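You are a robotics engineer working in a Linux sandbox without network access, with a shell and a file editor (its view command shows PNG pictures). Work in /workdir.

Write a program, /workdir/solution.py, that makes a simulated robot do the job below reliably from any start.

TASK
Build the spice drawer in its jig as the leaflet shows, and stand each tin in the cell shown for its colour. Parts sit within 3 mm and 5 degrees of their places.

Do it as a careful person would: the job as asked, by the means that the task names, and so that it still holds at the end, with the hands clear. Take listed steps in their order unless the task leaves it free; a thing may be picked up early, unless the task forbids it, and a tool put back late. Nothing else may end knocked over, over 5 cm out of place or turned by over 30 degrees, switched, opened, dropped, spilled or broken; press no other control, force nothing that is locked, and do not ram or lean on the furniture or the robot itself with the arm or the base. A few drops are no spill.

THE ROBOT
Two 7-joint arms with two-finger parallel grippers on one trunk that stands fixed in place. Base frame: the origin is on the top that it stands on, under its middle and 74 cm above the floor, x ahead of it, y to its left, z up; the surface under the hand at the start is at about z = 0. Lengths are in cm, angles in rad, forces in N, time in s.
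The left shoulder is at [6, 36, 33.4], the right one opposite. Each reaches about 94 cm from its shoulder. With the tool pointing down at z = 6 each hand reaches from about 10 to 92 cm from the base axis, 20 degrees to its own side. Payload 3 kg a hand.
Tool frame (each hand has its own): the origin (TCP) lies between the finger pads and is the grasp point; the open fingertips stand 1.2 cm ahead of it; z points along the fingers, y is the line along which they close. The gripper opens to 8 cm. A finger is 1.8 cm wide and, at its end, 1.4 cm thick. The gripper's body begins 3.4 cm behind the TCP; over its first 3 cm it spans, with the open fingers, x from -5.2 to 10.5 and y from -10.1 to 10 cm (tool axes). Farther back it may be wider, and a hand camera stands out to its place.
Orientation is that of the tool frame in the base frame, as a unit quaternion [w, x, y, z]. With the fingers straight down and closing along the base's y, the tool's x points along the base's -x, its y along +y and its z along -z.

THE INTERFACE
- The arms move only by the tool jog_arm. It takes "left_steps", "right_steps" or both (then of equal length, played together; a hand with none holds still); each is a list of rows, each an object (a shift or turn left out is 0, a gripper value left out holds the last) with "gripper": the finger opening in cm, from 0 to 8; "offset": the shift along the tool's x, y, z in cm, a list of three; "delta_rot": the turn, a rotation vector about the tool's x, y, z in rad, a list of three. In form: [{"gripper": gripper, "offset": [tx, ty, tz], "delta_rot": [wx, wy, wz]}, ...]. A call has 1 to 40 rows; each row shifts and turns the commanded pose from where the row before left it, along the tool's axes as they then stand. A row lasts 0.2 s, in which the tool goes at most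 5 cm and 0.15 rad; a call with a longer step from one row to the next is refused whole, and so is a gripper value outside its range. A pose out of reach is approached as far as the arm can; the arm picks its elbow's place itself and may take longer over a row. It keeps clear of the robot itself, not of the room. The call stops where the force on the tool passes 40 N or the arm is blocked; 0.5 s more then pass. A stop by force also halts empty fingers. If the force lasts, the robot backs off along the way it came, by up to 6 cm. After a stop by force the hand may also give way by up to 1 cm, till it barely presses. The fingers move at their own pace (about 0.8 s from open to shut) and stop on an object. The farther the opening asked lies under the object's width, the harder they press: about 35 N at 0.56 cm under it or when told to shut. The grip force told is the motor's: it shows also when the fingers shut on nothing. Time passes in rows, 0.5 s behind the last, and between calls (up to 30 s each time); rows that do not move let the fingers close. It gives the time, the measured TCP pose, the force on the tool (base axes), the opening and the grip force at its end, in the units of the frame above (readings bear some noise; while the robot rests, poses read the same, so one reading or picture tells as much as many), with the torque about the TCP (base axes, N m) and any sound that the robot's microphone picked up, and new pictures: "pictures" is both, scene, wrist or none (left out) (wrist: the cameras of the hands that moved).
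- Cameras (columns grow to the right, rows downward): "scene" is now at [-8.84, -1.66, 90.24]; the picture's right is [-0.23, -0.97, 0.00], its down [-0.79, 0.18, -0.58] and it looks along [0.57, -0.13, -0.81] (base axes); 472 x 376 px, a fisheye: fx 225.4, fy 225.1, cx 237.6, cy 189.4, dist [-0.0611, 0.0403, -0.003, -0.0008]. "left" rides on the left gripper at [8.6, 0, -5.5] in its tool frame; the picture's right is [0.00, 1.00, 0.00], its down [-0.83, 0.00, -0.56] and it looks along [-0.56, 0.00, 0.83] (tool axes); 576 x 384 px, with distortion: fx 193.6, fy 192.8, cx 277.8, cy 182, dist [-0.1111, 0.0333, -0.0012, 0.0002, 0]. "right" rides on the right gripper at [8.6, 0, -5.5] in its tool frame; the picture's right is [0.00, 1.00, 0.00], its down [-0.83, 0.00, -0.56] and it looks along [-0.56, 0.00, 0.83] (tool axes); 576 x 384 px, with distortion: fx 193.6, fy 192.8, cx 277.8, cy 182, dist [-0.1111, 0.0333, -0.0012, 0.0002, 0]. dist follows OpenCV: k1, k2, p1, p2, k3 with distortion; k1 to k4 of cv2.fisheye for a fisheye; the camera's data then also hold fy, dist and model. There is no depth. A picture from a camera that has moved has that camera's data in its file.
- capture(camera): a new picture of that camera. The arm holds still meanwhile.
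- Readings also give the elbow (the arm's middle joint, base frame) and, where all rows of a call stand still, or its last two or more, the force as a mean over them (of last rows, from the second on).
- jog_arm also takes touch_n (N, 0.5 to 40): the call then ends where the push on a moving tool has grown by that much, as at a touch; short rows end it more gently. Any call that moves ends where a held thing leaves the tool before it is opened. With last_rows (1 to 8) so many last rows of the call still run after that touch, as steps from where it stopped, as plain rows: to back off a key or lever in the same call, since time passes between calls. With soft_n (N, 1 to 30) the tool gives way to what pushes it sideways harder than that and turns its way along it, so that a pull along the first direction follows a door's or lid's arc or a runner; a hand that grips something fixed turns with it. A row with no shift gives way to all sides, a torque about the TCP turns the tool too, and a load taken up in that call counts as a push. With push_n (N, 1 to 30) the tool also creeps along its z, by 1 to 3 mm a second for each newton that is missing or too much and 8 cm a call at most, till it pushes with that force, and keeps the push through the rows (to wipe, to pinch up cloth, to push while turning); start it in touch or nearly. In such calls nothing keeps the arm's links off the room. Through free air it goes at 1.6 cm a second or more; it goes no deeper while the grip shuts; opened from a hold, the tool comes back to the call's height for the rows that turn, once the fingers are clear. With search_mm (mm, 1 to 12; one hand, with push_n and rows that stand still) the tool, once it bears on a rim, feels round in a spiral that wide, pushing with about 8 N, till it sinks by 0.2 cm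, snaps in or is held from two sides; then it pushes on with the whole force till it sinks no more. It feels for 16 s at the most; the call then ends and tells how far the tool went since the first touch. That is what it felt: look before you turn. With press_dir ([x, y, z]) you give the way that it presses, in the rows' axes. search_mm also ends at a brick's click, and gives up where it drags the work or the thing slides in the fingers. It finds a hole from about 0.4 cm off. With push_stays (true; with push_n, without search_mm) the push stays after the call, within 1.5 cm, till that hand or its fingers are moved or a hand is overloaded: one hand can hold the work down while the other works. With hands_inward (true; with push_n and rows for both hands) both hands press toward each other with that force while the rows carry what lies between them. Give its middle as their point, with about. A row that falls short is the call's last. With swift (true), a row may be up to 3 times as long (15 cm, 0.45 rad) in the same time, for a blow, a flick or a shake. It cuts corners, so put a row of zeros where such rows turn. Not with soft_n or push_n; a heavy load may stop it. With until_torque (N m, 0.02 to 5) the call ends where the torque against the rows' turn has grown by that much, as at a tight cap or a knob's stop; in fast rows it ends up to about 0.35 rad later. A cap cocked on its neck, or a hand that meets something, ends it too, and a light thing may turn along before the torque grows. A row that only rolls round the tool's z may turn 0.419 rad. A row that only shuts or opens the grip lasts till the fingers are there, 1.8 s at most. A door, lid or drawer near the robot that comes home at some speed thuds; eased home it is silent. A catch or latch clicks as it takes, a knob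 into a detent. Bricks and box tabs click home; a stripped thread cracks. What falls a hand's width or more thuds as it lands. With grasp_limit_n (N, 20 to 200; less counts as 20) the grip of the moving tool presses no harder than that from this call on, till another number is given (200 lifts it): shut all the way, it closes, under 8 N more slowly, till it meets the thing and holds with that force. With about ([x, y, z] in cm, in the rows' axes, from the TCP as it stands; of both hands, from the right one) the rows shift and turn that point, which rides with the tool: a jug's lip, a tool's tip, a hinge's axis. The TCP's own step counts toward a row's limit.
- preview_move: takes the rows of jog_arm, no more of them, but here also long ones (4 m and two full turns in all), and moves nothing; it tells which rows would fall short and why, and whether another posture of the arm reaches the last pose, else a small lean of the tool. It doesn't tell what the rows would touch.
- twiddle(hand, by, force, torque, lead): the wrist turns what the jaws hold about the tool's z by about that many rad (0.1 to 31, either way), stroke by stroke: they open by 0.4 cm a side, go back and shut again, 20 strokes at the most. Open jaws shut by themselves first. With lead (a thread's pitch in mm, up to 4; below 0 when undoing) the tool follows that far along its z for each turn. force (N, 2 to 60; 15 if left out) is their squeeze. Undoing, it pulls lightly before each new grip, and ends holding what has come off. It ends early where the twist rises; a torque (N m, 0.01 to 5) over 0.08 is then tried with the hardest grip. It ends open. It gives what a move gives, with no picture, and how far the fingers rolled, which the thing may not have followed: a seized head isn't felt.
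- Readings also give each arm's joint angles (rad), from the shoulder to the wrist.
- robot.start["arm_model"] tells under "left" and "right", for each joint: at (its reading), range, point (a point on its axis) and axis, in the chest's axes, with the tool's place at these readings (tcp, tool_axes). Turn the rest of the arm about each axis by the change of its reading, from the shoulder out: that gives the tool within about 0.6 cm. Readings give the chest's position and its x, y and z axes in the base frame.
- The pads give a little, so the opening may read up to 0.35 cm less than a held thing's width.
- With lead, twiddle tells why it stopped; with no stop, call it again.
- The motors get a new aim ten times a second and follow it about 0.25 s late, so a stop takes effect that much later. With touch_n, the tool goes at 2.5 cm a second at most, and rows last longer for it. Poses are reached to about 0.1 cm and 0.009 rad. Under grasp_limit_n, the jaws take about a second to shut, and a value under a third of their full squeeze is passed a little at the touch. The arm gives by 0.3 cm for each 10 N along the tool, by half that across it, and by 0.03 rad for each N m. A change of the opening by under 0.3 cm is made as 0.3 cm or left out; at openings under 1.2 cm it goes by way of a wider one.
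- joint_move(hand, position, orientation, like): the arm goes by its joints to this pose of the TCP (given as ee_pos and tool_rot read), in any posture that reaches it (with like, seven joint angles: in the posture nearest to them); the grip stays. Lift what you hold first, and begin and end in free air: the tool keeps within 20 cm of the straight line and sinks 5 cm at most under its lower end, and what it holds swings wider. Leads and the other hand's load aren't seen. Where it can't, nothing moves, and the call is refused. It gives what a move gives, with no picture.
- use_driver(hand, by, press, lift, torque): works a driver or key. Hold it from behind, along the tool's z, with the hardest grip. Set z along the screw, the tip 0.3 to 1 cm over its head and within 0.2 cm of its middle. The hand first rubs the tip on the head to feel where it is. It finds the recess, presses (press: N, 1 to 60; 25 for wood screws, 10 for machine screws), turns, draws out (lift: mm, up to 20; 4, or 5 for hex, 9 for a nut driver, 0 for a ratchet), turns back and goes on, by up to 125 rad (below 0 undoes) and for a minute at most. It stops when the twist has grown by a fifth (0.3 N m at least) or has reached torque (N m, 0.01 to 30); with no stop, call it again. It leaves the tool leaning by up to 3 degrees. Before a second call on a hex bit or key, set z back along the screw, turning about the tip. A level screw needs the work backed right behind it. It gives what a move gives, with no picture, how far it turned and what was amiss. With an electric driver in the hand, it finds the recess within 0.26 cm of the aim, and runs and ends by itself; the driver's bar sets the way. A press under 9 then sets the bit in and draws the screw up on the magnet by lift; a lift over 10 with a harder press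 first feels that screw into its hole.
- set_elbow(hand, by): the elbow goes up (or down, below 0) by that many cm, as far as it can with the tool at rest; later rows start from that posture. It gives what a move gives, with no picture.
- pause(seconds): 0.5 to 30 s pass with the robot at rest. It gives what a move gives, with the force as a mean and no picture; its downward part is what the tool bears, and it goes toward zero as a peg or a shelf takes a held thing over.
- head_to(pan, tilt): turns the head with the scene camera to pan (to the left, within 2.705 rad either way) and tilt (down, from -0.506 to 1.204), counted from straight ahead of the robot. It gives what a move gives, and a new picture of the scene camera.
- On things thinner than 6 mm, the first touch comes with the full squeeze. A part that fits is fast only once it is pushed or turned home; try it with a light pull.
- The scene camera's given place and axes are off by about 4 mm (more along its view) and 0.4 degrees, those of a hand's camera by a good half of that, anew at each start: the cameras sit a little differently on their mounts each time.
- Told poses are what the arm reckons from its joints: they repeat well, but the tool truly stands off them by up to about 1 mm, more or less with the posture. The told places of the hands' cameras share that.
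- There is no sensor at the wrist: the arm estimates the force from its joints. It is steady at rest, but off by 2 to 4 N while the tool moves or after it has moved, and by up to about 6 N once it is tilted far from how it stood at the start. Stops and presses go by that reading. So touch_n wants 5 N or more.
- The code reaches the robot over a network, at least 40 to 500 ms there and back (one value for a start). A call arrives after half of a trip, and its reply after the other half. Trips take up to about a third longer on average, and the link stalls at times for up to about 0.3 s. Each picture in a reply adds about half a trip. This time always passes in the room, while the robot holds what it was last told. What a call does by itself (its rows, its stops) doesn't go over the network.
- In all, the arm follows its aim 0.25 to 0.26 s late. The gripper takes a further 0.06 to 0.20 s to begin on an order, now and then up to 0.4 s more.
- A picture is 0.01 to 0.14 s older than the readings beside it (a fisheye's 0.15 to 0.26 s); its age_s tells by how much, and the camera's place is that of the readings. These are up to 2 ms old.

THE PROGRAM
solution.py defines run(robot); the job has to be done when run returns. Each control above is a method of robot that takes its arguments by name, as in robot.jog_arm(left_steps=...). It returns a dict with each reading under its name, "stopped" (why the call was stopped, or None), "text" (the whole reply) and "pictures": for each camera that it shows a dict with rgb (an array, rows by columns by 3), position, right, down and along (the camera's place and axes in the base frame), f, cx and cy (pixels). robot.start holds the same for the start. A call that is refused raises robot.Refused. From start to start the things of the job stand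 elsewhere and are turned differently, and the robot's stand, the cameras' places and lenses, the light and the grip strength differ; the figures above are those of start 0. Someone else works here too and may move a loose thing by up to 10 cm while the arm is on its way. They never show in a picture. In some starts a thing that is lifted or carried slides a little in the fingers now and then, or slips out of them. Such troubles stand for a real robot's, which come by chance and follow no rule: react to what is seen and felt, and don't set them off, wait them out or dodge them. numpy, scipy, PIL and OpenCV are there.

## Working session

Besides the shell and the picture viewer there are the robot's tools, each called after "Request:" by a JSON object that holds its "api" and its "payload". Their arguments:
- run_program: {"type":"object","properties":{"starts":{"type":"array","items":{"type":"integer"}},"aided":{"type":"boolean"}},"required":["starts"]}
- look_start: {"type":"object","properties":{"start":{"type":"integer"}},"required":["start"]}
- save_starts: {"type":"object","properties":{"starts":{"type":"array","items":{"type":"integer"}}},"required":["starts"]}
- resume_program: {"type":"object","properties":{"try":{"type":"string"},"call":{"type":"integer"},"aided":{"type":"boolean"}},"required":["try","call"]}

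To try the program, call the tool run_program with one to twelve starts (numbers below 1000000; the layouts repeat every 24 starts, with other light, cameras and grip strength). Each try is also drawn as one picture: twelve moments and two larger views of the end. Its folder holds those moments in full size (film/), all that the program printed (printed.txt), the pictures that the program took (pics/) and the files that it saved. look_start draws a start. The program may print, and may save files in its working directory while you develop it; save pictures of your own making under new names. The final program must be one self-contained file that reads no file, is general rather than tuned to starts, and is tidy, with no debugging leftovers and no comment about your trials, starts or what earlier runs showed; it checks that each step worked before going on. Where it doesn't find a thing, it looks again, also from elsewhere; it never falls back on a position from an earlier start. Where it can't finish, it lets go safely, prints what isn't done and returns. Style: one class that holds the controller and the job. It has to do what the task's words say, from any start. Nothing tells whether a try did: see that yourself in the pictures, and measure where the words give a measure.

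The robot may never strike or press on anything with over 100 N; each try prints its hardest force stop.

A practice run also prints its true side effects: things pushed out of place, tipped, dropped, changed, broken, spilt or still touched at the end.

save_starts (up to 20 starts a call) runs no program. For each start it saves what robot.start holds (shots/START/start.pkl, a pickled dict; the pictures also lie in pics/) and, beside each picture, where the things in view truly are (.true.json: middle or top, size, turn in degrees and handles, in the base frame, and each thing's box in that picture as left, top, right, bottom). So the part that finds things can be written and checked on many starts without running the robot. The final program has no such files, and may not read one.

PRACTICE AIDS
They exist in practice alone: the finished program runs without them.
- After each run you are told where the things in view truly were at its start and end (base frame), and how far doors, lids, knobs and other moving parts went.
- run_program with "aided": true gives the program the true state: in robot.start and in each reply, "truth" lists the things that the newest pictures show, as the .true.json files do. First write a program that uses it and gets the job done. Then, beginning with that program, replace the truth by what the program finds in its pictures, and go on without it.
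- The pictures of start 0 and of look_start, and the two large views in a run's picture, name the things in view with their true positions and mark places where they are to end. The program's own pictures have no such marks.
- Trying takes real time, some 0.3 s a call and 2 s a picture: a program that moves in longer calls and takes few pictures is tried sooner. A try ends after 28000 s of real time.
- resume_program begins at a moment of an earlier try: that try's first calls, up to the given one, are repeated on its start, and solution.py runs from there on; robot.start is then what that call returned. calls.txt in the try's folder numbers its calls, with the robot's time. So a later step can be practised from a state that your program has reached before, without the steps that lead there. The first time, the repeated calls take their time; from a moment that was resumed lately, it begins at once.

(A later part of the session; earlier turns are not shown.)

```bash
cd /workdir && cat src/g_job.py
```

```text
# ---------------------------------------------------------------- the job

SEATED = (0.04, 0.04, 0.02, 0.004, 0.001, 0.002)
LOOSE = (0.3, 0.15, 0.2, 0.02, 0.02, 0.01)
HELD = (0.2, 0.01, 0.1, 0.001, 0.002, 0.001)
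NUDGES = [(0, 0), (0, 0), (0.08, 0), (-0.08, 0), (0, 0.08), (0, -0.08)]


class Job:
    def __init__(self, robot):
        self.robot, self.now = robot, robot.start
        self.left, self.right = make_hand(robot.start, 'left'), make_hand(robot.start, 'right')
        self.jig = self.fixtures = self.page = self.discs = None
        self.boards = make_boards()
        self.tins = [Record(name=f'tin {k + 1}', cell=cell, frame=None, done=False) for k, cell in enumerate(CELLS)]

    # ------------------------------------------------------------ moving

    def tool(self, hand):
        w, *axis = self.now[hand.name + '_tool_rot']
        return pose(self.now[hand.name + '_ee_pos'], Rotation.from_quat([*axis, w]).as_rotvec())

    def width(self, hand):
        return self.now[hand.name + '_width']

    def jog(self, hand, rows, **options):
        """Play the rows. Tells whether they ran to their end."""
        hand.parked = False
        for first in range(0, len(rows), 40):
            self.now = self.robot.jog_arm(**{hand.name + '_steps': rows[first:first + 40]}, **options)
            if self.now['stopped']:
                return False
        return True

    def move(self, hand, *poses, step=4.5, **options):
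        return self.jog(hand, rows_through([self.tool(hand), *poses], step), **options)

    def slide(self, hand, by, step=2.0, **options):
        return self.move(hand, shifted(self.tool(hand), by), step=step, **options)

    def to_height(self, hand, z, step=2.0, **options):
        return self.slide(hand, (0, 0, z - self.tool(hand)[2, 3]), step, **options)

    def grip(self, hand, opening):
        self.jog(hand, [{'gripper': float(opening)}])
        return self.width(hand)

    def can_follow(self, hand, poses):
        poses = [self.tool(hand)] + poses[::-(len(poses) // 39 + 1)][::-1]
        try:
            reply = self.robot.preview_move(**{hand.name + '_steps': rows_through(poses, 400, 7)})
        except self.robot.Refused:
            return False
        return 'fall short' not in reply['text']

    def obstacles(self, *spared):
        """Points on all that is known to stand about, but for the spared things and those in hand."""
        clouds = [column((0, 0, 0), (0, 0, 4), 8), column((0, 0, 0), (-4, 0, 40), 4)]
        clouds += [column((6, y, 0), (6, y, 33), 7) for y in (-36, 36)]
        spared = [id(thing) for thing in (*spared, self.left.load, self.right.load)]
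        frames = [self.jig, self.fixtures, self.page] + [t.frame for t in self.boards + self.tins if id(t) not in spared]
        for frame in filter(None, frames):
            clouds.append(carry(world(frame), TIN_SURFACE if frame.shape is TIN else surface(frame.shape.blocks)))
        return np.concatenate(clouds)

    def room(self, hand):
        room = hand_room(self.width(hand))
        if hand.load:
            corners = grid(*bounds(surface(hand.load.frame.shape.blocks, 99)))
            room = np.r_[room, [bounds(carry(relative(hand.load.frame), corners))]]
        return room

    def travel(self, hand, goal, height=CRUISE):
        other = self.right if hand is self.left else self.left
        if self.jig and not other.parked:
            self.park(other)
        self.follow(hand, goal, height)

    def follow(self, hand, goal, height):
        for way in ways(hand, self.tool(hand), goal, self.room(hand), self.obstacles(), height):
            if self.can_follow(hand, way):
                if not self.move(hand, *way):
                    raise RuntimeError(f'the {hand.name} arm was stopped on its way')
                if np.any(np.greater(apart(self.tool(hand), goal), (0.3, 0.02))):
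                    self.move(hand, goal)
                if np.all(np.less(apart(self.tool(hand), goal), (0.5, 0.04))):
                    return
                break
        raise RuntimeError(f'the {hand.name} hand finds no way to {np.round(goal[:3, 3])}')

    def park(self, hand):
        self.follow(hand, downward((30, 62 * hand.side, 35), 0.5 * hand.side), 33)
        hand.parked = True

    # ------------------------------------------------------------ looking

    def look(self, hand, error=ARM_JITTER):
        picture = self.robot.capture(camera=hand.name)['pictures'][hand.name]
        tool = make_frame(told_pose(picture) @ inverse(hand.told), play=make_play(error),
                          shape=gripper_shape(max(self.width(hand), 0.1)))
        return make_view(picture, make_frame(hand.mount.local, tool, hand.mount.play), tool)

    def look_from(self, hand, goal, height=CRUISE):
        self.travel(hand, goal, height)
        return self.look(hand, ARM_ERROR)

    def stage(self, views, bodies):
        """Have the views match these bodies; all else that is known to stand about only hides them."""
        things = [t.frame for t in self.boards + self.tins if t is not self.left.load and t is not self.right.load]
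        known = [f for f in [self.jig, self.fixtures, self.page] + things if f and not any(f is b for b in bodies)]
        for view in views:
            view.bodies = [facing(view, body) if body.shape is TIN else body for body in bodies]
            view.screens = known + ([view.tool] if view.tool else [])

    def at_jig(self, x, y, z, yaw=0.0, pitch=0.0):
        return downward((*carry(world(self.jig), (x, y, 0))[:2], z), yaw_of(world(self.jig)) + yaw, pitch)

    def built(self):
        return [self.jig] + [board.frame for board in self.boards if board.done]

    def overview(self, aside=0.0):
        """Views of the whole table: by the head, with both arms out of its way, and by the hands from high up."""
        for hand in (self.right, self.left):
            if not hand.parked:
                self.park(hand)
        picture = self.robot.capture(camera='scene')['pictures']['scene']
        views = [make_view(picture, make_frame(told_pose(picture), play=make_play((0.4, 0.4, 0.5, 0.005, 0.005, 0.005))))]
        for hand, places in ((self.right, [(38, -48), (56, -42), (54, -12), (33, -15)]), (self.left, [(33, 10)])):
            self.grip(hand, 0)
            views += [self.look_from(hand, downward((x - aside / 3, y - aside * hand.side, 33), 0, -0.44), 33)
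                      for x, y in places]
            if hand is self.right:
                self.park(hand)
        return views

    def find_jig(self, views):
        jig = make_frame(pose((30, 5, 0)), play=make_play((1, 1, 0, 0, 0, 0.05)), shape=DRAWER)
        views = [views[0], *views[-2:]]
        self.stage(views, [jig])
        search(views, jig, grid(span(14, 0.6), span(35, 0.6), [0], [0], [0], span(0.18, 0.06)), 1.6)
        search(views[1:], jig, grid(span(2, 0.25), span(2, 0.25), [0], [0], [0], span(0.06, 0.02)))
        fit(views[1:], [jig.play])
        if found_share(jig) < 0.45:
            raise RuntimeError('the jig is not found')
        rebase(jig)
        self.jig, self.fixtures = jig, make_frame(pose(), jig, shape=FIXTURES)
        for board in self.boards:
            board.frame = make_frame(board.racked, jig, make_play((0.3, 0.1, 0.03, 0.02, 0, 0.003)), board.shape)

    def find_leaflet(self, views):
        foot = make_frame(world(self.jig) @ pose((25, 0, 0)), play=make_play((1, 1, 0, 0, 0, 0.05)))
        self.page = make_frame(pose(turn=(0, PAGE_LEAN, 0)), foot, make_play((0, 0, 0.3, 0, 0.02, 0)), PAGE)
        self.stage(views, [self.page])
        search(views, self.page, grid(span(6, 0.5), span(6, 0.5), [0], [0], [0], span(0.15, 0.025)), 2, foot)
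        fit(views, [foot.play, self.page.play], (8, 6, 4, 3, 2))
        if found_share(self.page) < 0.4:
            raise RuntimeError('the leaflet is not found')

    def read_leaflet(self, views):
        foot = self.page.parent
        close = self.look_from(self.left, downward(carry(world(foot), (-6, -11, 15)), yaw_of(world(foot)), 0.26))
        self.stage(views + [close], [self.page])
        fit(views + [close], [foot.play, self.page.play])
        self.discs = disc_colours(close, self.page)

    def calibrate(self, views):
        """Find how the cameras sit on their mounts from how the drawer looks from several sides."""
        self.grip(self.left, 8)
        close = [self.look_from(self.left, self.at_jig(*place)) for place in (
            (10, -14, 14), (9, -2, 14, 0.87), (14, 0, 22, 0, -0.17), (9, 6, 14, -np.pi / 2))]
        wrists = views[1:] + close
        self.stage(views + close, [self.jig])
        for view in close:
            rebase(self.jig)
            supposed = self.jig.local
            search([view], self.jig, grid(span(0.7, 0.1), span(0.7, 0.1), span(0.4, 0.1), [0], [0], [0]), 1.0)
            view.tool.play.off[:3] = (supposed - self.jig.local)[:3, 3] @ view.tool.local[:3, :3]
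            self.jig.local = supposed
        mounts = [self.left.mount, self.right.mount]
        fit(wrists, [frame.play for frame in [self.jig] + mounts + [view.tool for view in wrists]], (4, 3, 3, 2))
        if found_share(self.jig) < 0.5:
            raise RuntimeError('the drawer does not look as it should')
        fit(views[:1], [views[0].camera.play])
        rebase(self.jig, (0.15, 0.15, 0.07, 0.002, 0.002, 0.004))
        for hand in (self.left, self.right):
            hand.mount = make_frame(relative(hand.mount), play=make_play((0.08, 0.04, 0.04, 0.0015, 0.0015, 0.0015)))

    def find_tins(self, views):
        """Find the tins that aren't in their cells yet, and tell by their colours which is which."""
        wanted = [k for k, tin in enumerate(self.tins) if not tin.done]
        for k in wanted:
            self.tins[k].frame = None
        self.stage(views, [])
        feet, scores = tin_map(views, np.arange(-6, 76, 0.4), np.arange(-68, 40, 0.4))
        for frame, taken in ((self.jig, [(-4, 22, -19, 19, -1, 1), (-8, 23, 19, 46, -1, 1)]),
                             (self.page.parent, [(-1, 18, -22, 22, -1, 1)]),
                             (make_frame(pose()), [(-9, 8, -7, 7, -1, 1)] + mirrored((-9, 13, 27, 45, -1, 1)))):
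            scores[within(carry(inverse(world(frame)), feet), np.reshape(taken, (-1, 3, 2)))] = 0
        guesses = peaks(feet, scores, len(wanted) + 2)
        frames = [make_frame(pose(foot), play=make_play((0.5, 0.5, 0, 0, 0, 0)), shape=TIN) for foot, _ in guesses]
        self.stage(views[1:], frames)
        fit(views[1:], [frame.play for frame in frames])
        merits = [score + found_share(*[v.bodies[k] for v in views[1:]]) / 2 for k, (_, score) in enumerate(guesses)]
        frames = [frames[k] for k in np.argsort(merits)[::-1][:len(wanted)] if merits[k] > 0.55]
        if len(frames) < len(wanted):
            raise RuntimeError('not all tins are found')
        self.stage(views, frames)
        seen = tints([[tin_colour(view, frame) for frame in frames] for view in views])
        shown = tints([self.discs[wanted]])
        for k, choice in zip(wanted, linear_sum_assignment(((shown[:, None] - seen) ** 2).sum(-1))[1]):
            self.tins[k].frame = frames[choice]

    def survey(self):
        views = self.overview()
        self.find_jig(views)
        self.find_leaflet(views)
        self.calibrate(views)
        self.read_leaflet(views)
        self.find_tins(views)

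    # ------------------------------------------------------------ boards

    def grip_pose(self, board, along, pitch=0.0):
        T = world(board.frame)
        return downward(carry(T, (along, 0, board.height - 0.6)), yaw_of(T), pitch)

    def sight_racked(self, board, along, pitch=0.0):
        """Hover over a board in the rack and see where it stands. Gives the pose to grip it in."""
        hand = self.left
        self.grip(hand, board.thick + 1.4)
        self.travel(hand, shifted(self.grip_pose(board, along, pitch), (0, 0, 4.5)), 14)
        view, racked = self.look(hand), [b.frame for b in self.boards if not b.done]
        self.stage([view], racked)
        search([view], board.frame, grid(span(1.2, 0.1), span(0.3, 0.1), [0], [0], [0], [0]))
        fit([view], [frame.play for frame in racked])
        if found_share(board.frame) < 0.4:
            raise RuntimeError(f'the {board.name} is not where it was')
        return self.grip_pose(board, along, pitch)

    def clasp(self, board, grip):
        hand = self.left
        self.move(hand, shifted(grip, (0, 0, 2.3)))
        if not self.move(hand, grip, step=0.5, touch_n=10):
            raise RuntimeError(f'the fingers met something at the {board.name}')
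        if abs(self.grip(hand, 0) - board.thick) > 0.25:
            raise RuntimeError(f'the {board.name} is not between the fingers')

    def draw_out(self, board):
        """Slide a board that stands too near the shoulder along its lane till the upright hand reaches it."""
        hand, along = self.left, min(board.half - 1.4, 6.5)
        lane = world(board.frame)[:3, 0]
        start = carry(world(board.frame), (board.grip, 0, 0))
        by = next(d for d in np.arange(0, 20, 0.5) if np.linalg.norm((start + d * lane)[:2] - hand.shoulder) > 31)
        if by < 0.6:
            return
        radius = polar(hand, self.grip_pose(board, along))[0]
        self.clasp(board, self.sight_racked(board, along, -0.05 * max(32 - radius, 0)))
        before = self.tool(hand)[:3, 3]
        self.slide(hand, (0, 0, 0.15))
        self.slide(hand, by * lane, 0.5, touch_n=15)
        self.to_height(hand, before[2])
        self.grip(hand, board.thick + 1.4)
        board.frame.local = board.frame.local @ pose(((self.tool(hand)[:3, 3] - before) @ lane, 0, 0))
        self.slide(hand, (0, 0, 4))

    def take_board(self, board):
        hand = self.left
        self.draw_out(board)
        self.clasp(board, self.sight_racked(board, board.grip))
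        board.lane, board.taken = board.frame, self.tool(hand)
        x, _, z = carry(inverse(board.taken), world(board.frame)[:3, 3])
        self.hold(hand, board, pose((x, 0, z), (0, np.pi, 0)))
        self.to_height(hand, 12, 1.5)

    def hold(self, hand, thing, local):
        """Note a thing as held, and how it shows in the fingers while it still stands level."""
        thing.frame, thing.shown, hand.load = make_frame(local, play=make_play(HELD), shape=thing.frame.shape), None, thing
        view = self.look(hand)
        self.sight_held(hand, [view], [])
        self.slip(hand, view)

    def sight_held(self, hand, views, built):
        """Measure the thing in the hand and what is built in the same pictures."""
        held = hand.load.frame
        self.stage(views, built)
        for view in views:
            body = make_frame(held.local, view.tool, held.play, held.shape)
            view.bodies.append(facing(view, body) if held.shape is TIN else body)
        fit(views, [frame.play for frame in [held, hand.mount] + built + [view.tool for view in views]], (5, 4, 3, 2))
        return found_share(*[view.bodies[-1] for view in views])

    def slip(self, hand, view):
        """How far the ends of the held thing have slid or swung since it was last seen. Its frame follows."""
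        load, tries = hand.load, []
        shown = relative(load.frame) if load.shown is None else load.shown
        for wide in (False, True):
            swivel = make_frame(pose(), view.tool, make_play((0.3, 0.01, 0.3, 0.001, 0.1, 0.001)))
            body = make_frame(shown, swivel, shape=load.frame.shape)
            view.bodies, view.screens = [facing(view, body) if body.shape is TIN else body], [view.tool]
            if wide:
                search([view], view.bodies[0], grid(span(0.6, 0.1), [0], span(1, 0.1) + 0.5, [0], span(0.2, 0.02), [0]),
                       1.0, swivel)
            fit([view], [swivel.play], (5, 4, 3, 2))
            tries.append((found_share(*view.bodies), relative(swivel)))
            if tries[0][0] > 0.8:
                break
        share, change = max(tries, key=lambda found: found[0])
        if share < 0.4:
            raise RuntimeError(f'the {load.name} is not seen in the hand')
        ends = carry(shown, [(-load.half, 0, 0), (load.half, 0, 0)])
        moved = np.linalg.norm(carry(change, ends) - ends, axis=1).max()
        if load.shown is None:
            load.shown = change @ shown
        elif moved > 0.2:
            load.shown, load.frame.local = change @ shown, change @ load.frame.local
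        return moved

    def slot_pose(self, board):
        """Where a board has to stand to meet the slots of those that it crosses."""
        nominal, crossings = world(self.jig) @ board.seated, []
        for host in self.boards:
            if host.done and abs(host.seated[:3, 0] @ board.seated[:3, 0]) < 0.5:
                point = np.array([carry(inverse(board.seated), host.seated[:3, 3])[0], 0, 3])
                moved = inverse(nominal) @ world(host.frame) @ inverse(host.seated) @ board.seated
                crossings.append((point[0], *(carry(moved, point) - point)[:2]))
        if not crossings:
            return nominal
        along, dx, dy = np.transpose(crossings)
        yaw, y = np.polyfit(along, dy, 1)
        return nominal @ pose((dx.mean(), y, 0), (0, 0, yaw))

    def over_slot(self, board, foot, nudge=(0, 0)):
        """The tool pose that holds the board's foot at that height, in line with its slots."""
        return self.slot_pose(board) @ pose((*nudge, foot - FLOOR)) @ inverse(relative(board.frame))

    def line_up(self, board, foot, nudge, views):
        """Bring the board's foot down to that height, in line with its slots. Gives the pose of the last look and
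        the shift that was still missing there."""
        hand = self.left
        for tries in range(4):
            views = views + [self.look(hand)]
            if self.slip(hand, views[-1]) > 0.2:
                views = views[-1:]
            self.sight_held(hand, views, self.built())
            tool, goal = world(views[-1].tool), self.over_slot(board, foot, nudge)
            miss, turn = (goal - tool)[:3, 3], apart(tool, goal)[1]
            if tries == 3 or (np.linalg.norm(miss[:2]) < 0.07 and abs(miss[2]) < 0.25 and turn < 0.004):
                return miss
            self.jog(hand, rows_through([tool, shifted(goal, (0, 0, 0.7))], 0.7)
                     + rows_through([shifted(goal, (0, 0, 0.7)), goal], 0.18))

    def enter(self, board, entry, nudge, views):
        """Line the board up over its slots and start it in them. Tells whether it went in level."""
        hand = self.left
        miss = self.line_up(board, entry + 0.35, nudge, views) * (0.6, 0.6, 1)
        start = shifted(self.tool(hand), miss - (0, 0, 0.25))
        free = self.move(hand, start, shifted(start, (0, 0, -0.8)), step=0.13, touch_n=10)
        return self.slip(hand, self.look(hand)) < 0.25 and free

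    def insert(self, board, nudge):
        """Lower the board through its slots. Tells whether it came to the floor, level."""
        hand, views = self.left, []
        hover = self.over_slot(board, board.entries[0][0] + 1.2, (board.entries[0][1], 0))
        if board.half > 12:
            self.travel(hand, hover @ pose((7, 0, 0)), 15)
            views = [self.look(hand)]
            if self.slip(hand, views[0]) > 0.2:
                hover = self.over_slot(board, board.entries[0][0] + 1.2)
            self.move(hand, hover)
        else:
            self.travel(hand, hover, 15)
        for k, (entry, shift) in enumerate(board.entries):
            if k and not self.to_height(hand, self.over_slot(board, entry + 0.35)[2, 3], 0.2, touch_n=12):
                return False
            if not self.enter(board, entry, np.add(nudge, (shift, 0)), views):
                return False
        floor = FLOOR + board.drop
        self.to_height(hand, self.over_slot(board, floor - (0 if board.drop else 0.5))[2, 3], 0.2, touch_n=15)
        self.slip(hand, self.look(hand))
        ends = carry(self.tool(hand) @ relative(board.frame), [(-board.half, 0, 0), (board.half, 0, 0)])
        return ends[:, 2].max() < floor + 0.35

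    def put_back(self, board):
        """Stand the held board in its lane again, which levels it."""
        hand = self.left
        self.to_height(hand, 15.5, 0.4)
        self.travel(hand, shifted(board.taken, (0, 0, 5)), 15.5)
        self.slide(hand, (0, 0, -5.4), 0.25, touch_n=12)
        self.let_go(board, board.lane)

    def let_go(self, board, frame):
        self.grip(self.left, board.thick + 1.2)
        self.left.load, board.frame = None, frame
        self.to_height(self.left, 11)

    def press(self, board, along):
        hand = self.left
        top = carry(world(self.jig) @ board.seated, (along, 0, board.height + 1.2))
        self.grip(hand, 0)
        self.move(hand, downward((*top[:2], self.tool(hand)[2, 3]), yaw_of(world(board.frame))))
        self.to_height(hand, top[2] + 2.5, touch_n=15)
        self.to_height(hand, top[2] - 0.7, 0.25, touch_n=15)
        self.to_height(hand, 11)

    def check_seated(self, board):
        hand = self.left
        if board.drop:
            self.press(board, board.grip)
        view, built = self.look(hand), self.built()
        self.stage([view], built + [board.frame])
        fit([view], [frame.play for frame in built + [board.frame]], (6, 4, 3, 2))
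        ends = [(-board.half, 0, 0), (board.half, 0, 0)]
        off = carry(inverse(board.seated) @ relative(board.frame), ends) - ends
        if found_share(board.frame) < 0.35 or np.abs(off).max() > 0.35:
            raise RuntimeError(f'the {board.name} does not sit in its place')
        board.frame, board.done = make_frame(board.seated, self.jig, make_play(SEATED), board.shape), True

    def mount_board(self, board):
        for nudge in NUDGES:
            self.take_board(board)
            if self.insert(board, nudge):
                self.let_go(board, make_frame(board.seated, self.jig, make_play(LOOSE), board.shape))
                return self.check_seated(board)
            self.put_back(board)
        raise RuntimeError(f'the {board.name} does not go into its slots')

    # ------------------------------------------------------------ the whole

    def run(self):
        self.survey()
        for board in self.boards:
            self.mount_board(board)


def run(robot):
    Job(robot).run()
```

```bash
cd /workdir && cat src/a_head.py src/b_vision.py
```

```text
"""Build the spice drawer in its jig and stand the tins in their cells. Lengths in cm, angles in rad."""
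from types import SimpleNamespace as Record

import cv2
import numpy as np
from scipy.ndimage import gaussian_filter1d, maximum_filter
from scipy.optimize import linear_sum_assignment
from scipy.spatial import cKDTree
from scipy.spatial.transform import Rotation


# ---------------------------------------------------------------- poses (4 x 4 matrices)

def pose(place=(0, 0, 0), turn=(0, 0, 0)):
    T = np.eye(4)
    T[:3, :3] = cv2.Rodrigues(np.array(turn, float))[0]
    T[:3, 3] = place
    return T


def inverse(T):
    S = np.eye(4)
    S[:3, :3] = T[:3, :3].T
    S[:3, 3] = -T[:3, :3].T @ T[:3, 3]
    return S


def carry(T, points):
    return np.asarray(points, float) @ T[:3, :3].T + T[:3, 3]


def turn_of(T):
    return Rotation.from_matrix(T[:3, :3]).as_rotvec()


def yaw_of(T):
    return float(np.arctan2(-T[0, 1], T[1, 1]))


def wrap(angle):
    return (angle + np.pi) % (2 * np.pi) - np.pi


def downward(place=(0, 0, 0), yaw=0.0, pitch=0.0):
    """Tool pose with the fingers down; a positive pitch tips them away from the camera's side."""
    return pose(place, (0, 0, yaw)) @ pose(turn=(0, np.pi - pitch, 0))


def shifted(T, by):
    return pose(by) @ T


# ---------------------------------------------------------------- shapes, and frames that carry them

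def within(points, boxes):
    p = points[..., None, :]
    return ((p > boxes[:, :, 0]) & (p < boxes[:, :, 1])).all(-1).any(-1)


def merged_blocks(full, planes):
    """A few boxes that cover the full cells of a grid."""
    left, blocks = full.copy(), []
    while left.any():
        low = np.argwhere(left)[0]
        high = low + 1
        for a in range(3):
            while high[a] < full.shape[a] and full[tuple(map(slice, low, high + np.eye(3, dtype=int)[a]))].all():
                high[a] += 1
        left[tuple(map(slice, low, high))] = False
        blocks.append([(planes[a][low[a]], planes[a][high[a]]) for a in range(3)])
    return np.array(blocks)


def make_shape(solids, cuts=(), vague=(), spacing=0.2):
    """Boxes (x0, x1, y0, y1, z0, z1) less some cuts: the solid blocks, and points along the edges.

    Edges inside the vague boxes are only roughly known and are not matched to pictures."""
    solids, cuts, vague = (np.sort(np.array(b, float).reshape(-1, 3, 2)) for b in (solids, cuts, vague))
    planes = [np.unique(np.r_[solids, cuts][:, a].round(3)) for a in range(3)]
    centres = np.stack(np.meshgrid(*[(p[1:] + p[:-1]) / 2 for p in planes], indexing='ij'), -1)
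    full = within(centres, solids) & ~within(centres, cuts)
    points, axes, lines = [], [], []
    for a in range(3):
        b, c = (a + 1) % 3, (a + 2) % 3
        cells = np.pad(full, 1).transpose(a, b, c)[1:-1]
        corner = cells[:, 1:, 1:] ^ cells[:, :-1, 1:] ^ cells[:, 1:, :-1] ^ cells[:, :-1, :-1]
        for j, k in zip(*np.nonzero(corner.any(0))):
            for low, high in planes[a][np.flatnonzero(np.diff(np.r_[0, corner[:, j, k], 0]))].reshape(-1, 2):
                count = max(1, int((high - low) / spacing) - 1)
                p = np.empty((count, 3))
                p[:, a] = (low + high) / 2 + (np.arange(count) - (count - 1) / 2) * spacing
                p[:, b], p[:, c] = planes[b][j], planes[c][k]
                points.append(p)
                axes.append(np.tile(np.eye(3)[a], (count, 1)))
                lines.append(np.full(count, len(lines)))
    points, axes, lines = map(np.concatenate, (points, axes, lines))
    return Record(blocks=merged_blocks(full, planes), points=points, axes=axes, lines=lines,
                  crisp=~within(points, vague))


def make_play(sigma=0.0):
    """How far a frame stands off its supposed pose (shift, turn), and how far it may."""
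    return Record(off=np.zeros(6), sigma=np.zeros(6) + sigma)


def make_frame(local, parent=None, play=None, shape=None):
    return Record(local=local, parent=parent, play=play or make_play(), shape=shape)


def relative(frame):
    return frame.local @ pose(frame.play.off[:3], frame.play.off[3:])


def world(frame):
    return world(frame.parent) @ relative(frame) if frame.parent else relative(frame)


def rebase(frame, sigma=None):
    """Take the frame's present pose as its supposed one."""
    frame.local, frame.play.off = relative(frame), np.zeros(6)
    if sigma is not None:
        frame.play.sigma = np.zeros(6) + sigma


def chain(frame):
    return [frame] + chain(frame.parent) if frame else []


def hides(body, eye, points):
    """Which of the points the body hides from the eye."""
    back = inverse(world(body))
    eye = carry(back, eye)
    way = carry(back, points) - eye
    way[np.abs(way) < 1e-9] = 1e-9
    slabs = (body.shape.blocks + [0.01, -0.01] - eye[:, None]) / way[:, None, :, None]
    enter, leave = slabs.min(-1).max(-1), slabs.max(-1).min(-1)
    return ((enter < leave) & (leave > 0) & (enter < 1)).any(1)


# ---------------------------------------------------------------- pictures

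def told_pose(picture):
    T = pose(picture['position'])
    T[:3, :3] = Rotation.from_matrix(np.c_[picture['right'], picture['down'], picture['along']]).as_matrix()
    return T


def make_view(picture, camera, tool=None):
    """A picture with its camera's frame, the bodies to match in it, and the screens that only stand in the way."""
    return Record(rgb=picture['rgb'].astype(np.float32), camera=camera, tool=tool, bodies=[],
                  screens=[tool] if tool else [], fisheye=picture.get('model') == 'fisheye',
                  focal=np.array([picture['f'], picture.get('fy', picture['f'])]),
                  centre=np.array([picture['cx'], picture['cy']]), dist=np.array(picture['dist'], float))


def eye_of(view):
    return world(view.camera)[:3, 3]


def project(view, points):
    x, y, z = np.moveaxis(carry(inverse(world(view.camera)), points), -1, 0)
    if view.fisheye:
        r = np.hypot(x, y) + 1e-9
        angle = np.minimum(np.arctan2(r, z), 1.5)
        gain = angle * np.polyval(np.r_[view.dist[::-1], 1], angle ** 2) / r
        return np.stack([x * gain, y * gain], -1) * view.focal + view.centre
    k1, k2, p1, p2, k3 = view.dist
    z = np.maximum(z, 0.2 * np.hypot(x, y) + 1e-6)
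    x, y = x / z, y / z
    r2 = x * x + y * y
    gain = 1 + r2 * (k1 + r2 * (k2 + r2 * k3))
    return np.stack([x * gain + 2 * p1 * x * y + p2 * (r2 + 2 * x * x),
                     y * gain + 2 * p2 * x * y + p1 * (r2 + 2 * y * y)], -1) * view.focal + view.centre


def sample(image, pixels):
    """The image's values at an array of pixel places."""
    flat = pixels.reshape(-1, 2).astype(np.float32)
    grid = np.pad(flat, ((0, 1024 - len(flat) % 1024), (0, 0))).reshape(-1, 1024, 2)
    values = cv2.remap(image, grid, None, cv2.INTER_LINEAR, borderMode=cv2.BORDER_REPLICATE)
    return values.reshape(-1, image.shape[2])[:len(flat)].reshape(*pixels.shape[:-1], image.shape[2])


def in_picture(view, pixels):
    inside = ((pixels > 4) & (pixels < np.array(view.rgb.shape[1::-1]) - 5)).all(-1)
    if view.fisheye:
        inside &= np.linalg.norm((pixels - view.centre) / view.focal, axis=-1) < 0.98
    return inside


def sees(view, points):
    seen, eye = in_picture(view, project(view, points)), eye_of(view)
    for body in view.bodies + view.screens:
        seen[seen] = ~hides(body, eye, points[seen])
    return seen


def edge_normals(view, points, axes):
    """Where edge points lie in the picture, and the direction across the edge there."""
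    pixels = project(view, points)
    along = project(view, points + 0.01 * axes) - pixels
    along /= np.linalg.norm(along, axis=-1, keepdims=True) + 1e-12
    return pixels, along[..., ::-1] * [1, -1]


def visible_edges(view, gap=2.5, pitch=5):
    """For each body the edge points in sight that no like edge runs close to: points, directions, line numbers."""
    found = []
    for body in view.bodies:
        T = world(body)
        points, axes = carry(T, body.shape.points), body.shape.axes @ T[:3, :3].T
        rays = points - eye_of(view)
        broadside = np.abs((rays * axes).sum(1)) < 0.96 * np.linalg.norm(rays, axis=1)
        index = np.flatnonzero(sees(view, points) & broadside)
        found.append((index, *edge_normals(view, points[index], axes[index])))
    pixels, normals = (np.concatenate([f[i] for f in found]) for i in (1, 2))
    i, j = cKDTree(pixels).query_pairs(gap + 2.5, output_type='ndarray').T
    apart = np.abs(((pixels[j] - pixels[i]) * normals[i]).sum(1))
    close = (apart > 0.7) & (apart < gap) & (np.abs((normals[i] * normals[j]).sum(1)) > 0.9)
    alone = ~np.isin(np.arange(len(pixels)), np.r_[i[close], j[close]])
    edges = []
    for body, (index, pixels, _) in zip(view.bodies, found):
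        keep, alone = alone[:len(index)] & body.shape.crisp[index], alone[len(index):]
        cells = np.c_[body.shape.lines[index], pixels // pitch][keep]
        index = index[keep][np.unique(cells, axis=0, return_index=True)[1]]
        edges.append((body.shape.points[index], body.shape.axes[index], body.shape.lines[index]))
    return edges


def snap(view, pixels, normals, reach):
    """The offset along each normal to the likeliest colour step, and how far to trust it (0 to 1)."""
    steps = np.arange(-reach - 3, reach + 3.01, 0.5)
    normals = normals[:, None, None]
    across = pixels[:, None, None] + normals * steps[:, None, None]
    strip = sample(view.rgb, across + normals[..., ::-1] * [1, -1] * np.array([[-1.5], [0], [1.5]])).mean(2)
    slope = 2 * np.linalg.norm(gaussian_filter1d(strip, 1.6, axis=1, order=1, mode='nearest'), axis=-1)
    clear = slope / (0.025 * strip.mean((1, 2)) + 1.5)[:, None]
    peak = (slope >= np.roll(slope, 1, 1)) & (slope >= np.roll(slope, -1, 1)) & (np.abs(steps) <= reach)
    best = (peak * np.sqrt(clear) * np.exp(-(steps / reach) ** 2)).argmax(1).clip(1, len(steps) - 2)
    row = np.arange(len(pixels))
    before, top, after = (slope[row, best + k] for k in (-1, 0, 1))
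    offset = steps[best] + 0.25 * ((after - before) / np.maximum(2 * top - before - after, 1e-6)).clip(-1, 1)
    return offset, peak[row, best] * ((clear[row, best] - 0.6) / 2).clip(0, 1)


def slopes_of(view, blur):
    """The picture's colour gradients, in units of what just shows as an edge."""
    image = cv2.GaussianBlur(view.rgb, (0, 0), blur)
    unit = (0.025 * cv2.GaussianBlur(image.mean(-1), (0, 0), 3) + 1.5)[..., None] * 8 / max(blur, 1)
    return [cv2.Sobel(image, cv2.CV_32F, a, 1 - a) / unit for a in (1, 0)]


def support(view, points, axes, slopes):
    """For each edge point whether the picture shows an edge there that runs its way (1) or across it (-1)."""
    pixels, normals = edge_normals(view, points, axes)
    du, dv = (sample(s, pixels) for s in slopes)
    across = np.linalg.norm(du * normals[..., :1] + dv * normals[..., 1:], axis=-1)
    along = np.linalg.norm(du * normals[..., 1:] - dv * normals[..., :1], axis=-1)
    return in_picture(view, pixels) * (across - along) / (np.hypot(across, along) + 1)


def grid(*ranges):
    return np.stack(np.meshgrid(*ranges, indexing='ij'), -1).reshape(-1, len(ranges)).astype(float)


def span(half, step):
    return np.arange(-round(half / step), round(half / step) + 1) * step


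def search(views, body, offsets, blur=1.3, handle=None):
    """Move the body, by its own frame or one that carries it, by that one of the offsets (shift, turn) at which its
    edges show best."""
    handle = handle or body
    T, turns = world(handle), Rotation.from_rotvec(offsets[:, 3:]).as_matrix().transpose(0, 2, 1)
    inner, total = inverse(T) @ world(body), np.zeros(len(offsets))
    for view in views:
        points, axes, lines = next(e for b, e in zip(view.bodies, visible_edges(view, 1, 7)) if b is body)
        points, axes, slopes = carry(inner, points), axes @ inner[:3, :3].T, slopes_of(view, blur)
        for part in np.array_split(np.arange(len(offsets)), 1 + len(offsets) * len(points) // 300000):
            total[part] += support(view, carry(T, points @ turns[part] + offsets[part, None, :3]),
                                   axes @ turns[part] @ T[:3, :3].T, slopes) @ np.bincount(lines)[lines] ** -0.5
    best = offsets[(total - 1e-6 * np.abs(offsets).sum(1)).argmax()]
    rebase(handle)
    handle.local = handle.local @ pose(best[:3], best[3:])


def fit(views, plays, reaches=(4, 3, 2)):
    """Adjust the plays till the bodies' edges lie on those in the views. Leaves each body's share of found edges."""
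    plays = list({id(play): play for play in plays}.values())
    slots = {id(play): slice(6 * k, 6 * k + 6) for k, play in enumerate(plays)}
    prior = np.concatenate([np.maximum(play.sigma, 1e-6) for play in plays]) ** -2.0
    for reach in reaches:
        matches = []
        for view in views:
            for body, (points, axes, lines) in zip(view.bodies, visible_edges(view)):
                body.hits = []
                if len(points):
                    T = world(body)
                    pixels, normals = edge_normals(view, carry(T, points), axes @ T[:3, :3].T)
                    offset, trust = snap(view, pixels, normals, reach)
                    crowd = 1 + np.bincount(lines)[lines] / 6
                    matches.append((view, body, points, pixels + normals * offset[:, None], normals, trust, crowd))
        for last in (False, False, True):
            H, g = np.diag(prior), -prior * np.concatenate([play.off for play in plays])
            for view, body, points, goals, normals, trust, crowd in matches:
                points = carry(world(body), points)
                pixels = project(view, points)
                miss = ((goals - pixels) * normals).sum(1)
                rate = ((project(view, points + 0.001 * np.eye(3)[:, None]) - pixels) * normals).sum(-1).T / 0.001
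                J = np.zeros((len(points), len(prior)))
                for sign, frames in ((1, chain(body)), (-1, chain(view.camera))):
                    for frame in (f for f in frames if id(f.play) in slots):
                        T = world(frame)
                        J[:, slots[id(frame.play)]] += sign * np.c_[
                            rate @ T[:3, :3] @ pose(turn=-frame.play.off[3:])[:3, :3],
                            np.cross(points - T[:3, 3], rate) @ T[:3, :3]]
                weight = 2 * trust / crowd / (1 + (miss / (0.35 * reach)) ** 2)
                H += J.T @ (J * weight[:, None])
                g += J.T @ (weight * miss)
                if last:
                    body.hits.extend((np.abs(miss) < 1.2) & (trust > 0.15))
            step = np.linalg.solve(H, g)
            for play in plays:
                play.off += step[slots[id(play)]]
    spread = np.sqrt(np.diag(np.linalg.inv(H)))
    for play in plays:
        play.error = spread[slots[id(play)]]


def found_share(*bodies):
    hits = [hit for body in bodies for hit in body.hits]
    return sum(hits) / max(len(hits), 15)
```

```bash
cd /workdir && cat src/c_kit.py src/d_tins.py src/e_leaflet.py src/f_arms.py
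```

```text
# ---------------------------------------------------------------- the kit
# The jig's frame lies on the table under the middle of the drawer front's inner face, x towards the back.
# A board's frame lies in the middle of its lower edge, x along it.

def mirrored(*boxes):
    return list(boxes) + [(x0, x1, -y1, -y0, z0, z1) for x0, x1, y0, y1, z0, z1 in boxes]


def notches(places, y0, y1, z0, z1):
    return [(x - 0.35, x + 0.35, y0, y1, z0, z1) for x in places]


def side_shape(inner):
    return make_shape([(-9.6, 10.4, -0.6, 0.6, 0, 5.2), (-10.4, -9.6, -0.3, 0.3, 0, 5.2)],
                      notches((-4.3, 1.7, 8), 0, 0.6 * inner, 0, 5.2),
                      vague=[(7.4, 8.6, -1, 1, -1, 6), (-11, -9.61, -1, 1, -1, 6)])


def joined(a, b):
    return Record(lines=np.r_[a.lines, b.lines + a.lines.max() + 1],
                  **{key: np.r_[getattr(a, key), getattr(b, key)] for key in ('blocks', 'points', 'axes', 'crisp')})


def make_board(name, shape, racked, place, yaw=0.0, grip=0.0, entries=((6.0, 0),), drop=0.0):
    """A board's places in rack and drawer, where along it to grip, the heights of its foot at which it meets slots
    (each with a shift along it that keeps its shoulder free), and how far over the floor the hand must leave it to stay off the drawer's front."""
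    low, high = shape.blocks[:, :, 0].min(0), shape.blocks[:, :, 1].max(0)
    return Record(name=name, shape=shape, racked=pose((*racked, RACK_FLOOR)), seated=pose((*place, FLOOR), (0, 0, yaw)),
                  grip=grip, entries=entries, drop=drop, half=high[0], thick=high[1] - low[1], height=high[2],
                  frame=None, done=False)


def make_boards():
    """The boards in the order of the leaflet."""
    across, groove_and_fork = -np.pi / 2, ((FRONT_TOP, 0.25), (3.7, 0.05))
    return [make_board('left side', LEFT_SIDE, (7.1, 21.5), (9.6, 15.3), grip=-1.0, entries=groove_and_fork),
            make_board('right side', RIGHT_SIDE, (7.1, 25.2), (9.6, -15.3), grip=-1.0, entries=groove_and_fork),
            make_board('back', BACK, (7.5, 28.9), (17.6, 0), across),
            make_board('rear long divider', LONG, (7.5, 32.6), (11.3, 0), across),
            make_board('front long divider', LONG, (7.5, 36.3), (5.3, 0), across, drop=1.3)] + [
        make_board(f'short divider {k + 1}', SHORT, racked, (10.65, 6 * k - 9), grip=2.0, entries=((6.0, -0.1), (2.6, 0)))
        for k, racked in enumerate([(15.9, 40), (15.9, 43.7), (-1, 40), (-1, 43.7)])]


FLOOR, RACK_FLOOR, FRONT_TOP = 0.8, 0.6, 8.2
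DRAWER = joined(make_shape([(0, 18.25, -15.9, 15.9, 0, FLOOR), (-1.6, 0, -17.5, 17.5, 0, FRONT_TOP)],
                           mirrored((-0.83, 0, 14.95, 15.65, FLOOR, FRONT_TOP))),
                make_shape([(-2.07, -1.6, -17.5, 17.5, 0, FRONT_TOP)]))
FIXTURES = make_shape([(-7.5, 22.5, 19.5, 45.5, 0, 2.1), (-5.5, -2.07, -2, 2, 2, 6)]
                      + mirrored((18.1, 21.5, 13.6, 17.2, 0, 3.6)), spacing=50)
LEFT_SIDE, RIGHT_SIDE = side_shape(-1), side_shape(1)
BACK = make_shape([(-14.7, 14.7, -0.6, 0.6, 0, 5.2), (-15.25, 15.25, -0.3, 0.3, 0, 5.2)],
                  notches((-9, -3, 3, 9), -0.6, -0.05, 0, 5.2),
                  vague=[(14.6, 16, -1, 1, -1, 6), (-16, -14.6, -1, 1, -1, 6)])
LONG = make_shape([(-15.23, 15.23, -0.3, 0.3, 0, 3.6)], notches((-9, -3, 3, 9), -0.3, 0.3, 1.77, 3.6))
SHORT = make_shape([(-6.7, 6.7, -0.3, 0.3, 0, 3.6)], notches((-5.35, 0.65), -0.3, 0.3, 0, 1.83))


def gripper_shape(opening):
    """What of the hand shows in its own camera, a little enlarged, in the tool's frame."""
    half = opening / 2
    return make_shape([(-3.4, 3.4, -10.2, 10.2, -9, -3.3)] + mirrored(
        (-1.1, 1.1, half - 0.02, half + 1.6, -1.2, 1.4), (-1.25, 1.25, half + 0.2, half + 2.3, -2.2, -1.2),
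        (-1.25, 1.25, half + 0.2, half + 2.9, -3.3, -2.2)), spacing=50)


# ---------------------------------------------------------------- tins

TIN_TOP, TIN_RADIUS, CAP_RADIUS = 6.9, 2.3, 1.9


def ring(radius, z, angles):
    return np.c_[radius * np.cos(angles), radius * np.sin(angles), np.full(len(angles), z)]


def tin_shape(step):
    """The edges that a tin shows to an eye in the direction of its x: rims, neck ring and outline."""
    points, axes = [], []
    for radius, z, half in ((CAP_RADIUS - 0.03, TIN_TOP, 3.1), (TIN_RADIUS, 0, 1.0)):
        for angles in np.array_split(span(half, step / radius), round(half * 1.3)):
            points.append(ring(radius, z, angles))
            axes.append(ring(1, 0, angles + np.pi / 2))
    for radius, z, half in ((TIN_RADIUS, 2.5, 1.9), (CAP_RADIUS, 6.05, 0.5)):
        for y in (-radius, radius):
            points.append(grid([0], [y], z + span(half, step)))
            axes.append(np.tile([0, 0, 1.0], (len(points[-1]), 1)))
    blocks = [[(-r * a, r * a), (-r * b, r * b), (0.05, top)] for r, top in ((TIN_RADIUS, 4.7), (CAP_RADIUS, 6.85))
              for a, b in ((0.88, 0.35), (0.35, 0.88), (0.67, 0.67))]
    lines = np.repeat(np.arange(len(points)), [len(p) for p in points])
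    return Record(points=np.concatenate(points), axes=np.concatenate(axes), lines=lines,
                  crisp=np.ones(len(lines), bool), blocks=np.array(blocks))


TIN, ROUGH_TIN = tin_shape(0.2), tin_shape(0.9)
TIN_SURFACE = np.concatenate([ring(radius, z, span(3, 0.3)) for radius, z in (
    (TIN_RADIUS, 3.5), (TIN_RADIUS, 4.8), (CAP_RADIUS, 6), (CAP_RADIUS, TIN_TOP), (0.8, TIN_TOP))])


def facing(view, tin):
    """The tin as a body for this view."""
    x, y, _ = carry(inverse(world(tin)), eye_of(view))
    return make_frame(pose(turn=(0, 0, np.arctan2(y, x))), tin, shape=TIN)


def turned_to(eye, feet, vectors):
    """Vectors of the tin's shape, turned as the eye sees them on a tin at each of these feet."""
    way = eye[:2] - feet[:, :2]
    c, s = (way / np.linalg.norm(way, axis=1, keepdims=True).clip(1e-6)).T[:, :, None]
    x, y, z = vectors.T
    return np.stack([c * x - s * y, s * x + c * y, z + 0 * c], -1)


def tin_scores(view, feet):
    """How well a tin standing at each foot point would suit the picture; nan where its cap is out of sight."""
    eye, slopes = eye_of(view), slopes_of(view, 1.0)
    seen = np.flatnonzero(np.all([sees(view, feet + p) for p in ring(2, TIN_TOP, np.arange(4) * np.pi / 2)], 0))
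    scores = np.full(len(feet), np.nan)
    rim = ROUGH_TIN.points[:, 2] == TIN_TOP
    for part in np.array_split(seen, 1 + len(seen) // 8000):
        points = turned_to(eye, feet[part], ROUGH_TIN.points) + feet[part, None]
        shown = support(view, points, turned_to(eye, feet[part], ROUGH_TIN.axes), slopes)
        slant = (np.linalg.norm(eye[:2] - feet[part, :2], axis=1) / (eye[2] - 3) * 1.5).clip(0, 1) / 2
        scores[part] = shown[:, rim].mean(1) * (1 - slant) + shown[:, ~rim].mean(1) * slant
    return scores



def tin_map(views, xs, ys):
    """A grid of foot points, and how well a tin at each would suit all these views."""
    feet = grid(xs, ys, [0])
    scores = np.array([tin_scores(view, feet) for view in views]).reshape(len(views), len(xs), len(ys))
    seen = ~np.isnan(scores)
    scores = maximum_filter(np.nan_to_num(scores), (1, 3, 3))
    return feet, cv2.GaussianBlur(((scores * seen).sum(0) + 0.15) / (seen.sum(0) + 1), (0, 0), 0.7).ravel()


def peaks(feet, scores, count):
    """The best few foot points, no two closer than tins can stand, with their scores."""
    scores, found = scores.copy(), []
    for _ in range(count):
        found.append((feet[scores.argmax()], scores.max()))
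        scores[np.linalg.norm(feet - found[-1][0], axis=1) < 4.4] = -1
    return found


def tin_colour(view, tin):
    """The median colour of the unlabelled bands of a tin's side, or nan where too little of them shows."""
    angles = span(0.8, 0.1)
    points = carry(world(facing(view, tin)), np.concatenate(
        [ring(TIN_RADIUS + 0.05, z, angles) for z in (0.6, 3.9, 4.2)] + [ring(CAP_RADIUS + 0.05, 6.1, angles)]))
    points = points[sees(view, points)]
    return np.median(sample(view.rgb, project(view, points)), 0) if len(points) > 25 else np.full(3, np.nan)


# ---------------------------------------------------------------- the leaflet
# It leans back behind the jig. Its last panel shows the drawer from above, a coloured disc in each cell.

PAGE = make_shape([(0, 0.2, -21.1, 21.1, 0.35, 30.9)], spacing=0.5)
PAGE_LEAN = 0.52
PANEL = np.array([0, -10.1, 5.2])
CELLS = [(x, y) for x in (14.3, 8.3) for y in (12, 6, 0, -6, -12)]


def disc_colours(view, page):
    """The colour that the panel shows in each cell, sampled where the grid of discs is most colourful."""
    discs = PANEL + [(0, 0.273 * y, 0.28 * (x - 8.4)) for x, y in CELLS]
    spots = grid([0], span(0.9, 0.06), span(1.1, 0.06))[:, None, None] + discs[:, None] + ring(0.3, 0, range(6))[:, ::-1]
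    colours = sample(view.rgb, project(view, carry(world(page), spots))).mean(2)
    logs = np.log(colours + 12)
    return colours[(logs - logs.mean(2, keepdims=True)).var(1).sum(1).argmax()]


def tints(colours):
    """From the colours of some things in some views (nan if unseen): their tints, free of each view's cast."""
    logs = np.log(np.array(colours, float) + 12)
    casts = np.zeros((len(logs), 1, 3))
    for _ in range(10):
        own = np.nanmean(logs - casts, 0)
        casts = np.nanmean(logs - own, 1, keepdims=True)
    own -= own.mean(0)
    light = own.mean(1, keepdims=True)
    return np.c_[(own - light) / (np.std(own - light) + 0.01), 0.5 * light / (np.std(light) + 0.1)]


# ---------------------------------------------------------------- arms, and ways for them

CRUISE = 17.0
MOUNT_ERROR = (0.17, 0.17, 0.17, 0.003, 0.003, 0.003)
ARM_ERROR = (0.05, 0.05, 0.05, 0.0015, 0.0015, 0.0015)
ARM_JITTER = (0.01, 0.01, 0.01, 0.0004, 0.0004, 0.0004)


def make_hand(start, name):
    model, tool = start['arm_model'][name], pose(start[name + '_ee_pos'])
    tool[:3, :3] = Rotation.from_matrix(np.transpose(model['tool_axes'])).as_matrix()
    told = inverse(tool) @ told_pose(start['pictures'][name])
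    return Record(name=name, side=1 if name == 'left' else -1, load=None, parked=False, told=told,
                  mount=make_frame(told, play=make_play(MOUNT_ERROR)),
                  shoulder=np.add(model['point'][0], start['chest position'])[:2])


def hand_room(opening):
    """The boxes that a hand and its wrist fill, in the tool's frame."""
    half = opening / 2
    return np.reshape([(-5.2, 10.5, -10.1, 10.1, -11, -3.4), (-6, 6, -6, 6, -28, -11)] + mirrored(
        (-0.9, 0.9, half, half + 1.5, -1.2, 1.2), (-1.1, 1.1, half, half + 2.8, -3.4, -1.2)), (-1, 3, 2))


def bounds(points):
    return np.c_[points.min(0), points.max(0)]


def surface(blocks, spacing=1.5):
    """Points all over the tops and sides of some boxes."""
    clouds = []
    for block in blocks:
        points = grid(*[np.linspace(low, high, int((high - low) / spacing) + 2) for low, high in block])
        clouds.append(points[(points == block[:, 1]).any(1) | (points[:, :2] == block[:2, 0]).any(1)])
    return np.concatenate(clouds)


def column(foot, top, radius):
    return np.concatenate([ring(radius, 0, span(3, 0.4)) + centre for centre in np.linspace(foot, top, 12)])


def clearance(cloud, room, T):
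    """The gap between a cloud of points and the boxes of a room at that pose."""
    points = carry(inverse(T), cloud[np.abs(cloud - T[:3, 3]).max(1) < 30])[:, None]
    gaps = np.maximum(np.maximum(room[:, :, 0] - points, points - room[:, :, 1]), 0)
    return np.linalg.norm(gaps, axis=-1).min(initial=10)


def polar(hand, T):
    """A tool pose about the hand's shoulder: radius, bearing, height, yaw off the bearing, pitch."""
    x, y = T[:2, 3] - hand.shoulder
    bearing, yaw, middle = np.arctan2(y, x), yaw_of(T), -hand.side * np.pi / 4
    pitch = np.arctan2(T[0, 2] * np.cos(yaw) + T[1, 2] * np.sin(yaw), -T[2, 2])
    return np.array([np.hypot(x, y), bearing, T[2, 3], middle + wrap(yaw - bearing - middle), pitch])


def may_reach(hand, T):
    """A rough test by the wrist's distance and twist."""
    wrist = np.linalg.norm(carry(T, (0, 0, -20.7))[:2] - hand.shoulder)
    return 30.5 < wrist < 79 and abs(polar(hand, T)[3] + hand.side * np.pi / 4) < 2.6


def sweep(hand, stops):
    """Closely spaced poses through some polar ones."""
    poses = []
    for a, b in zip(stops, stops[1:]):
        count = int(np.ceil(np.linalg.norm((b - a) / (4, 4 / max(a[0], b[0]), 4, 0.13, 0.13))))
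        for radius, bearing, z, yaw, pitch in np.linspace(a, b, count + 1)[1:]:
            place = hand.shoulder + radius * np.array([np.cos(bearing), np.sin(bearing)])
            poses.append(downward((*place, z), yaw + bearing, pitch))
    return poses


def ways(hand, start, goal, room, cloud, height=CRUISE):
    """Ways up, around the shoulder and down again on which the room stays clear of the cloud."""
    a, b = polar(hand, start), polar(hand, goal)
    for z in (height, height + 8, 40):
        over_a, over_b = (np.r_[p[:2], max(p[2], z), p[3:]] for p in (a, b))
        for radius in (None, 36, 48, 60):
            inner = [np.r_[radius, p[1:4], 0] for p in (over_a, over_b) if radius]
            across = sweep(hand, [over_a, *inner, over_b])
            margin = min(1.2, *(clearance(cloud, room, T) - 0.1 for T in across[:1] + across[-1:]), 1.2)
            if margin > 0 and all(clearance(cloud, room, T) > margin for T in across):
                yield sweep(hand, [a, over_a]) + across + sweep(hand, [over_b, b])[:-1] + [goal]


def rows_through(poses, step=4.5, turn=0.14):
    """The rows of jog_arm that lead from the first pose through the others, each making up for the last's rounding."""
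    rows, reached = [], poses[0]
    for a, b in zip(poses, poses[1:]):
        change = inverse(a) @ b
        shift, spin = change[:3, 3], turn_of(change)
        count = int(max(np.linalg.norm(shift) / step, np.linalg.norm(spin) / turn)) + 1
        for part in np.linspace(0, 1, count + 1)[1:]:
            change = inverse(reached) @ a @ pose(part * shift, part * spin)
            rows.append({'offset': change[:3, 3].round(2).tolist(), 'delta_rot': turn_of(change).round(3).tolist()})
            reached = reached @ pose(*rows[-1].values())
    return rows


def apart(A, B):
    """How far two poses differ: in place, and in turn."""
    return np.linalg.norm(A[:3, 3] - B[:3, 3]), np.linalg.norm(turn_of(inverse(A) @ B))
```

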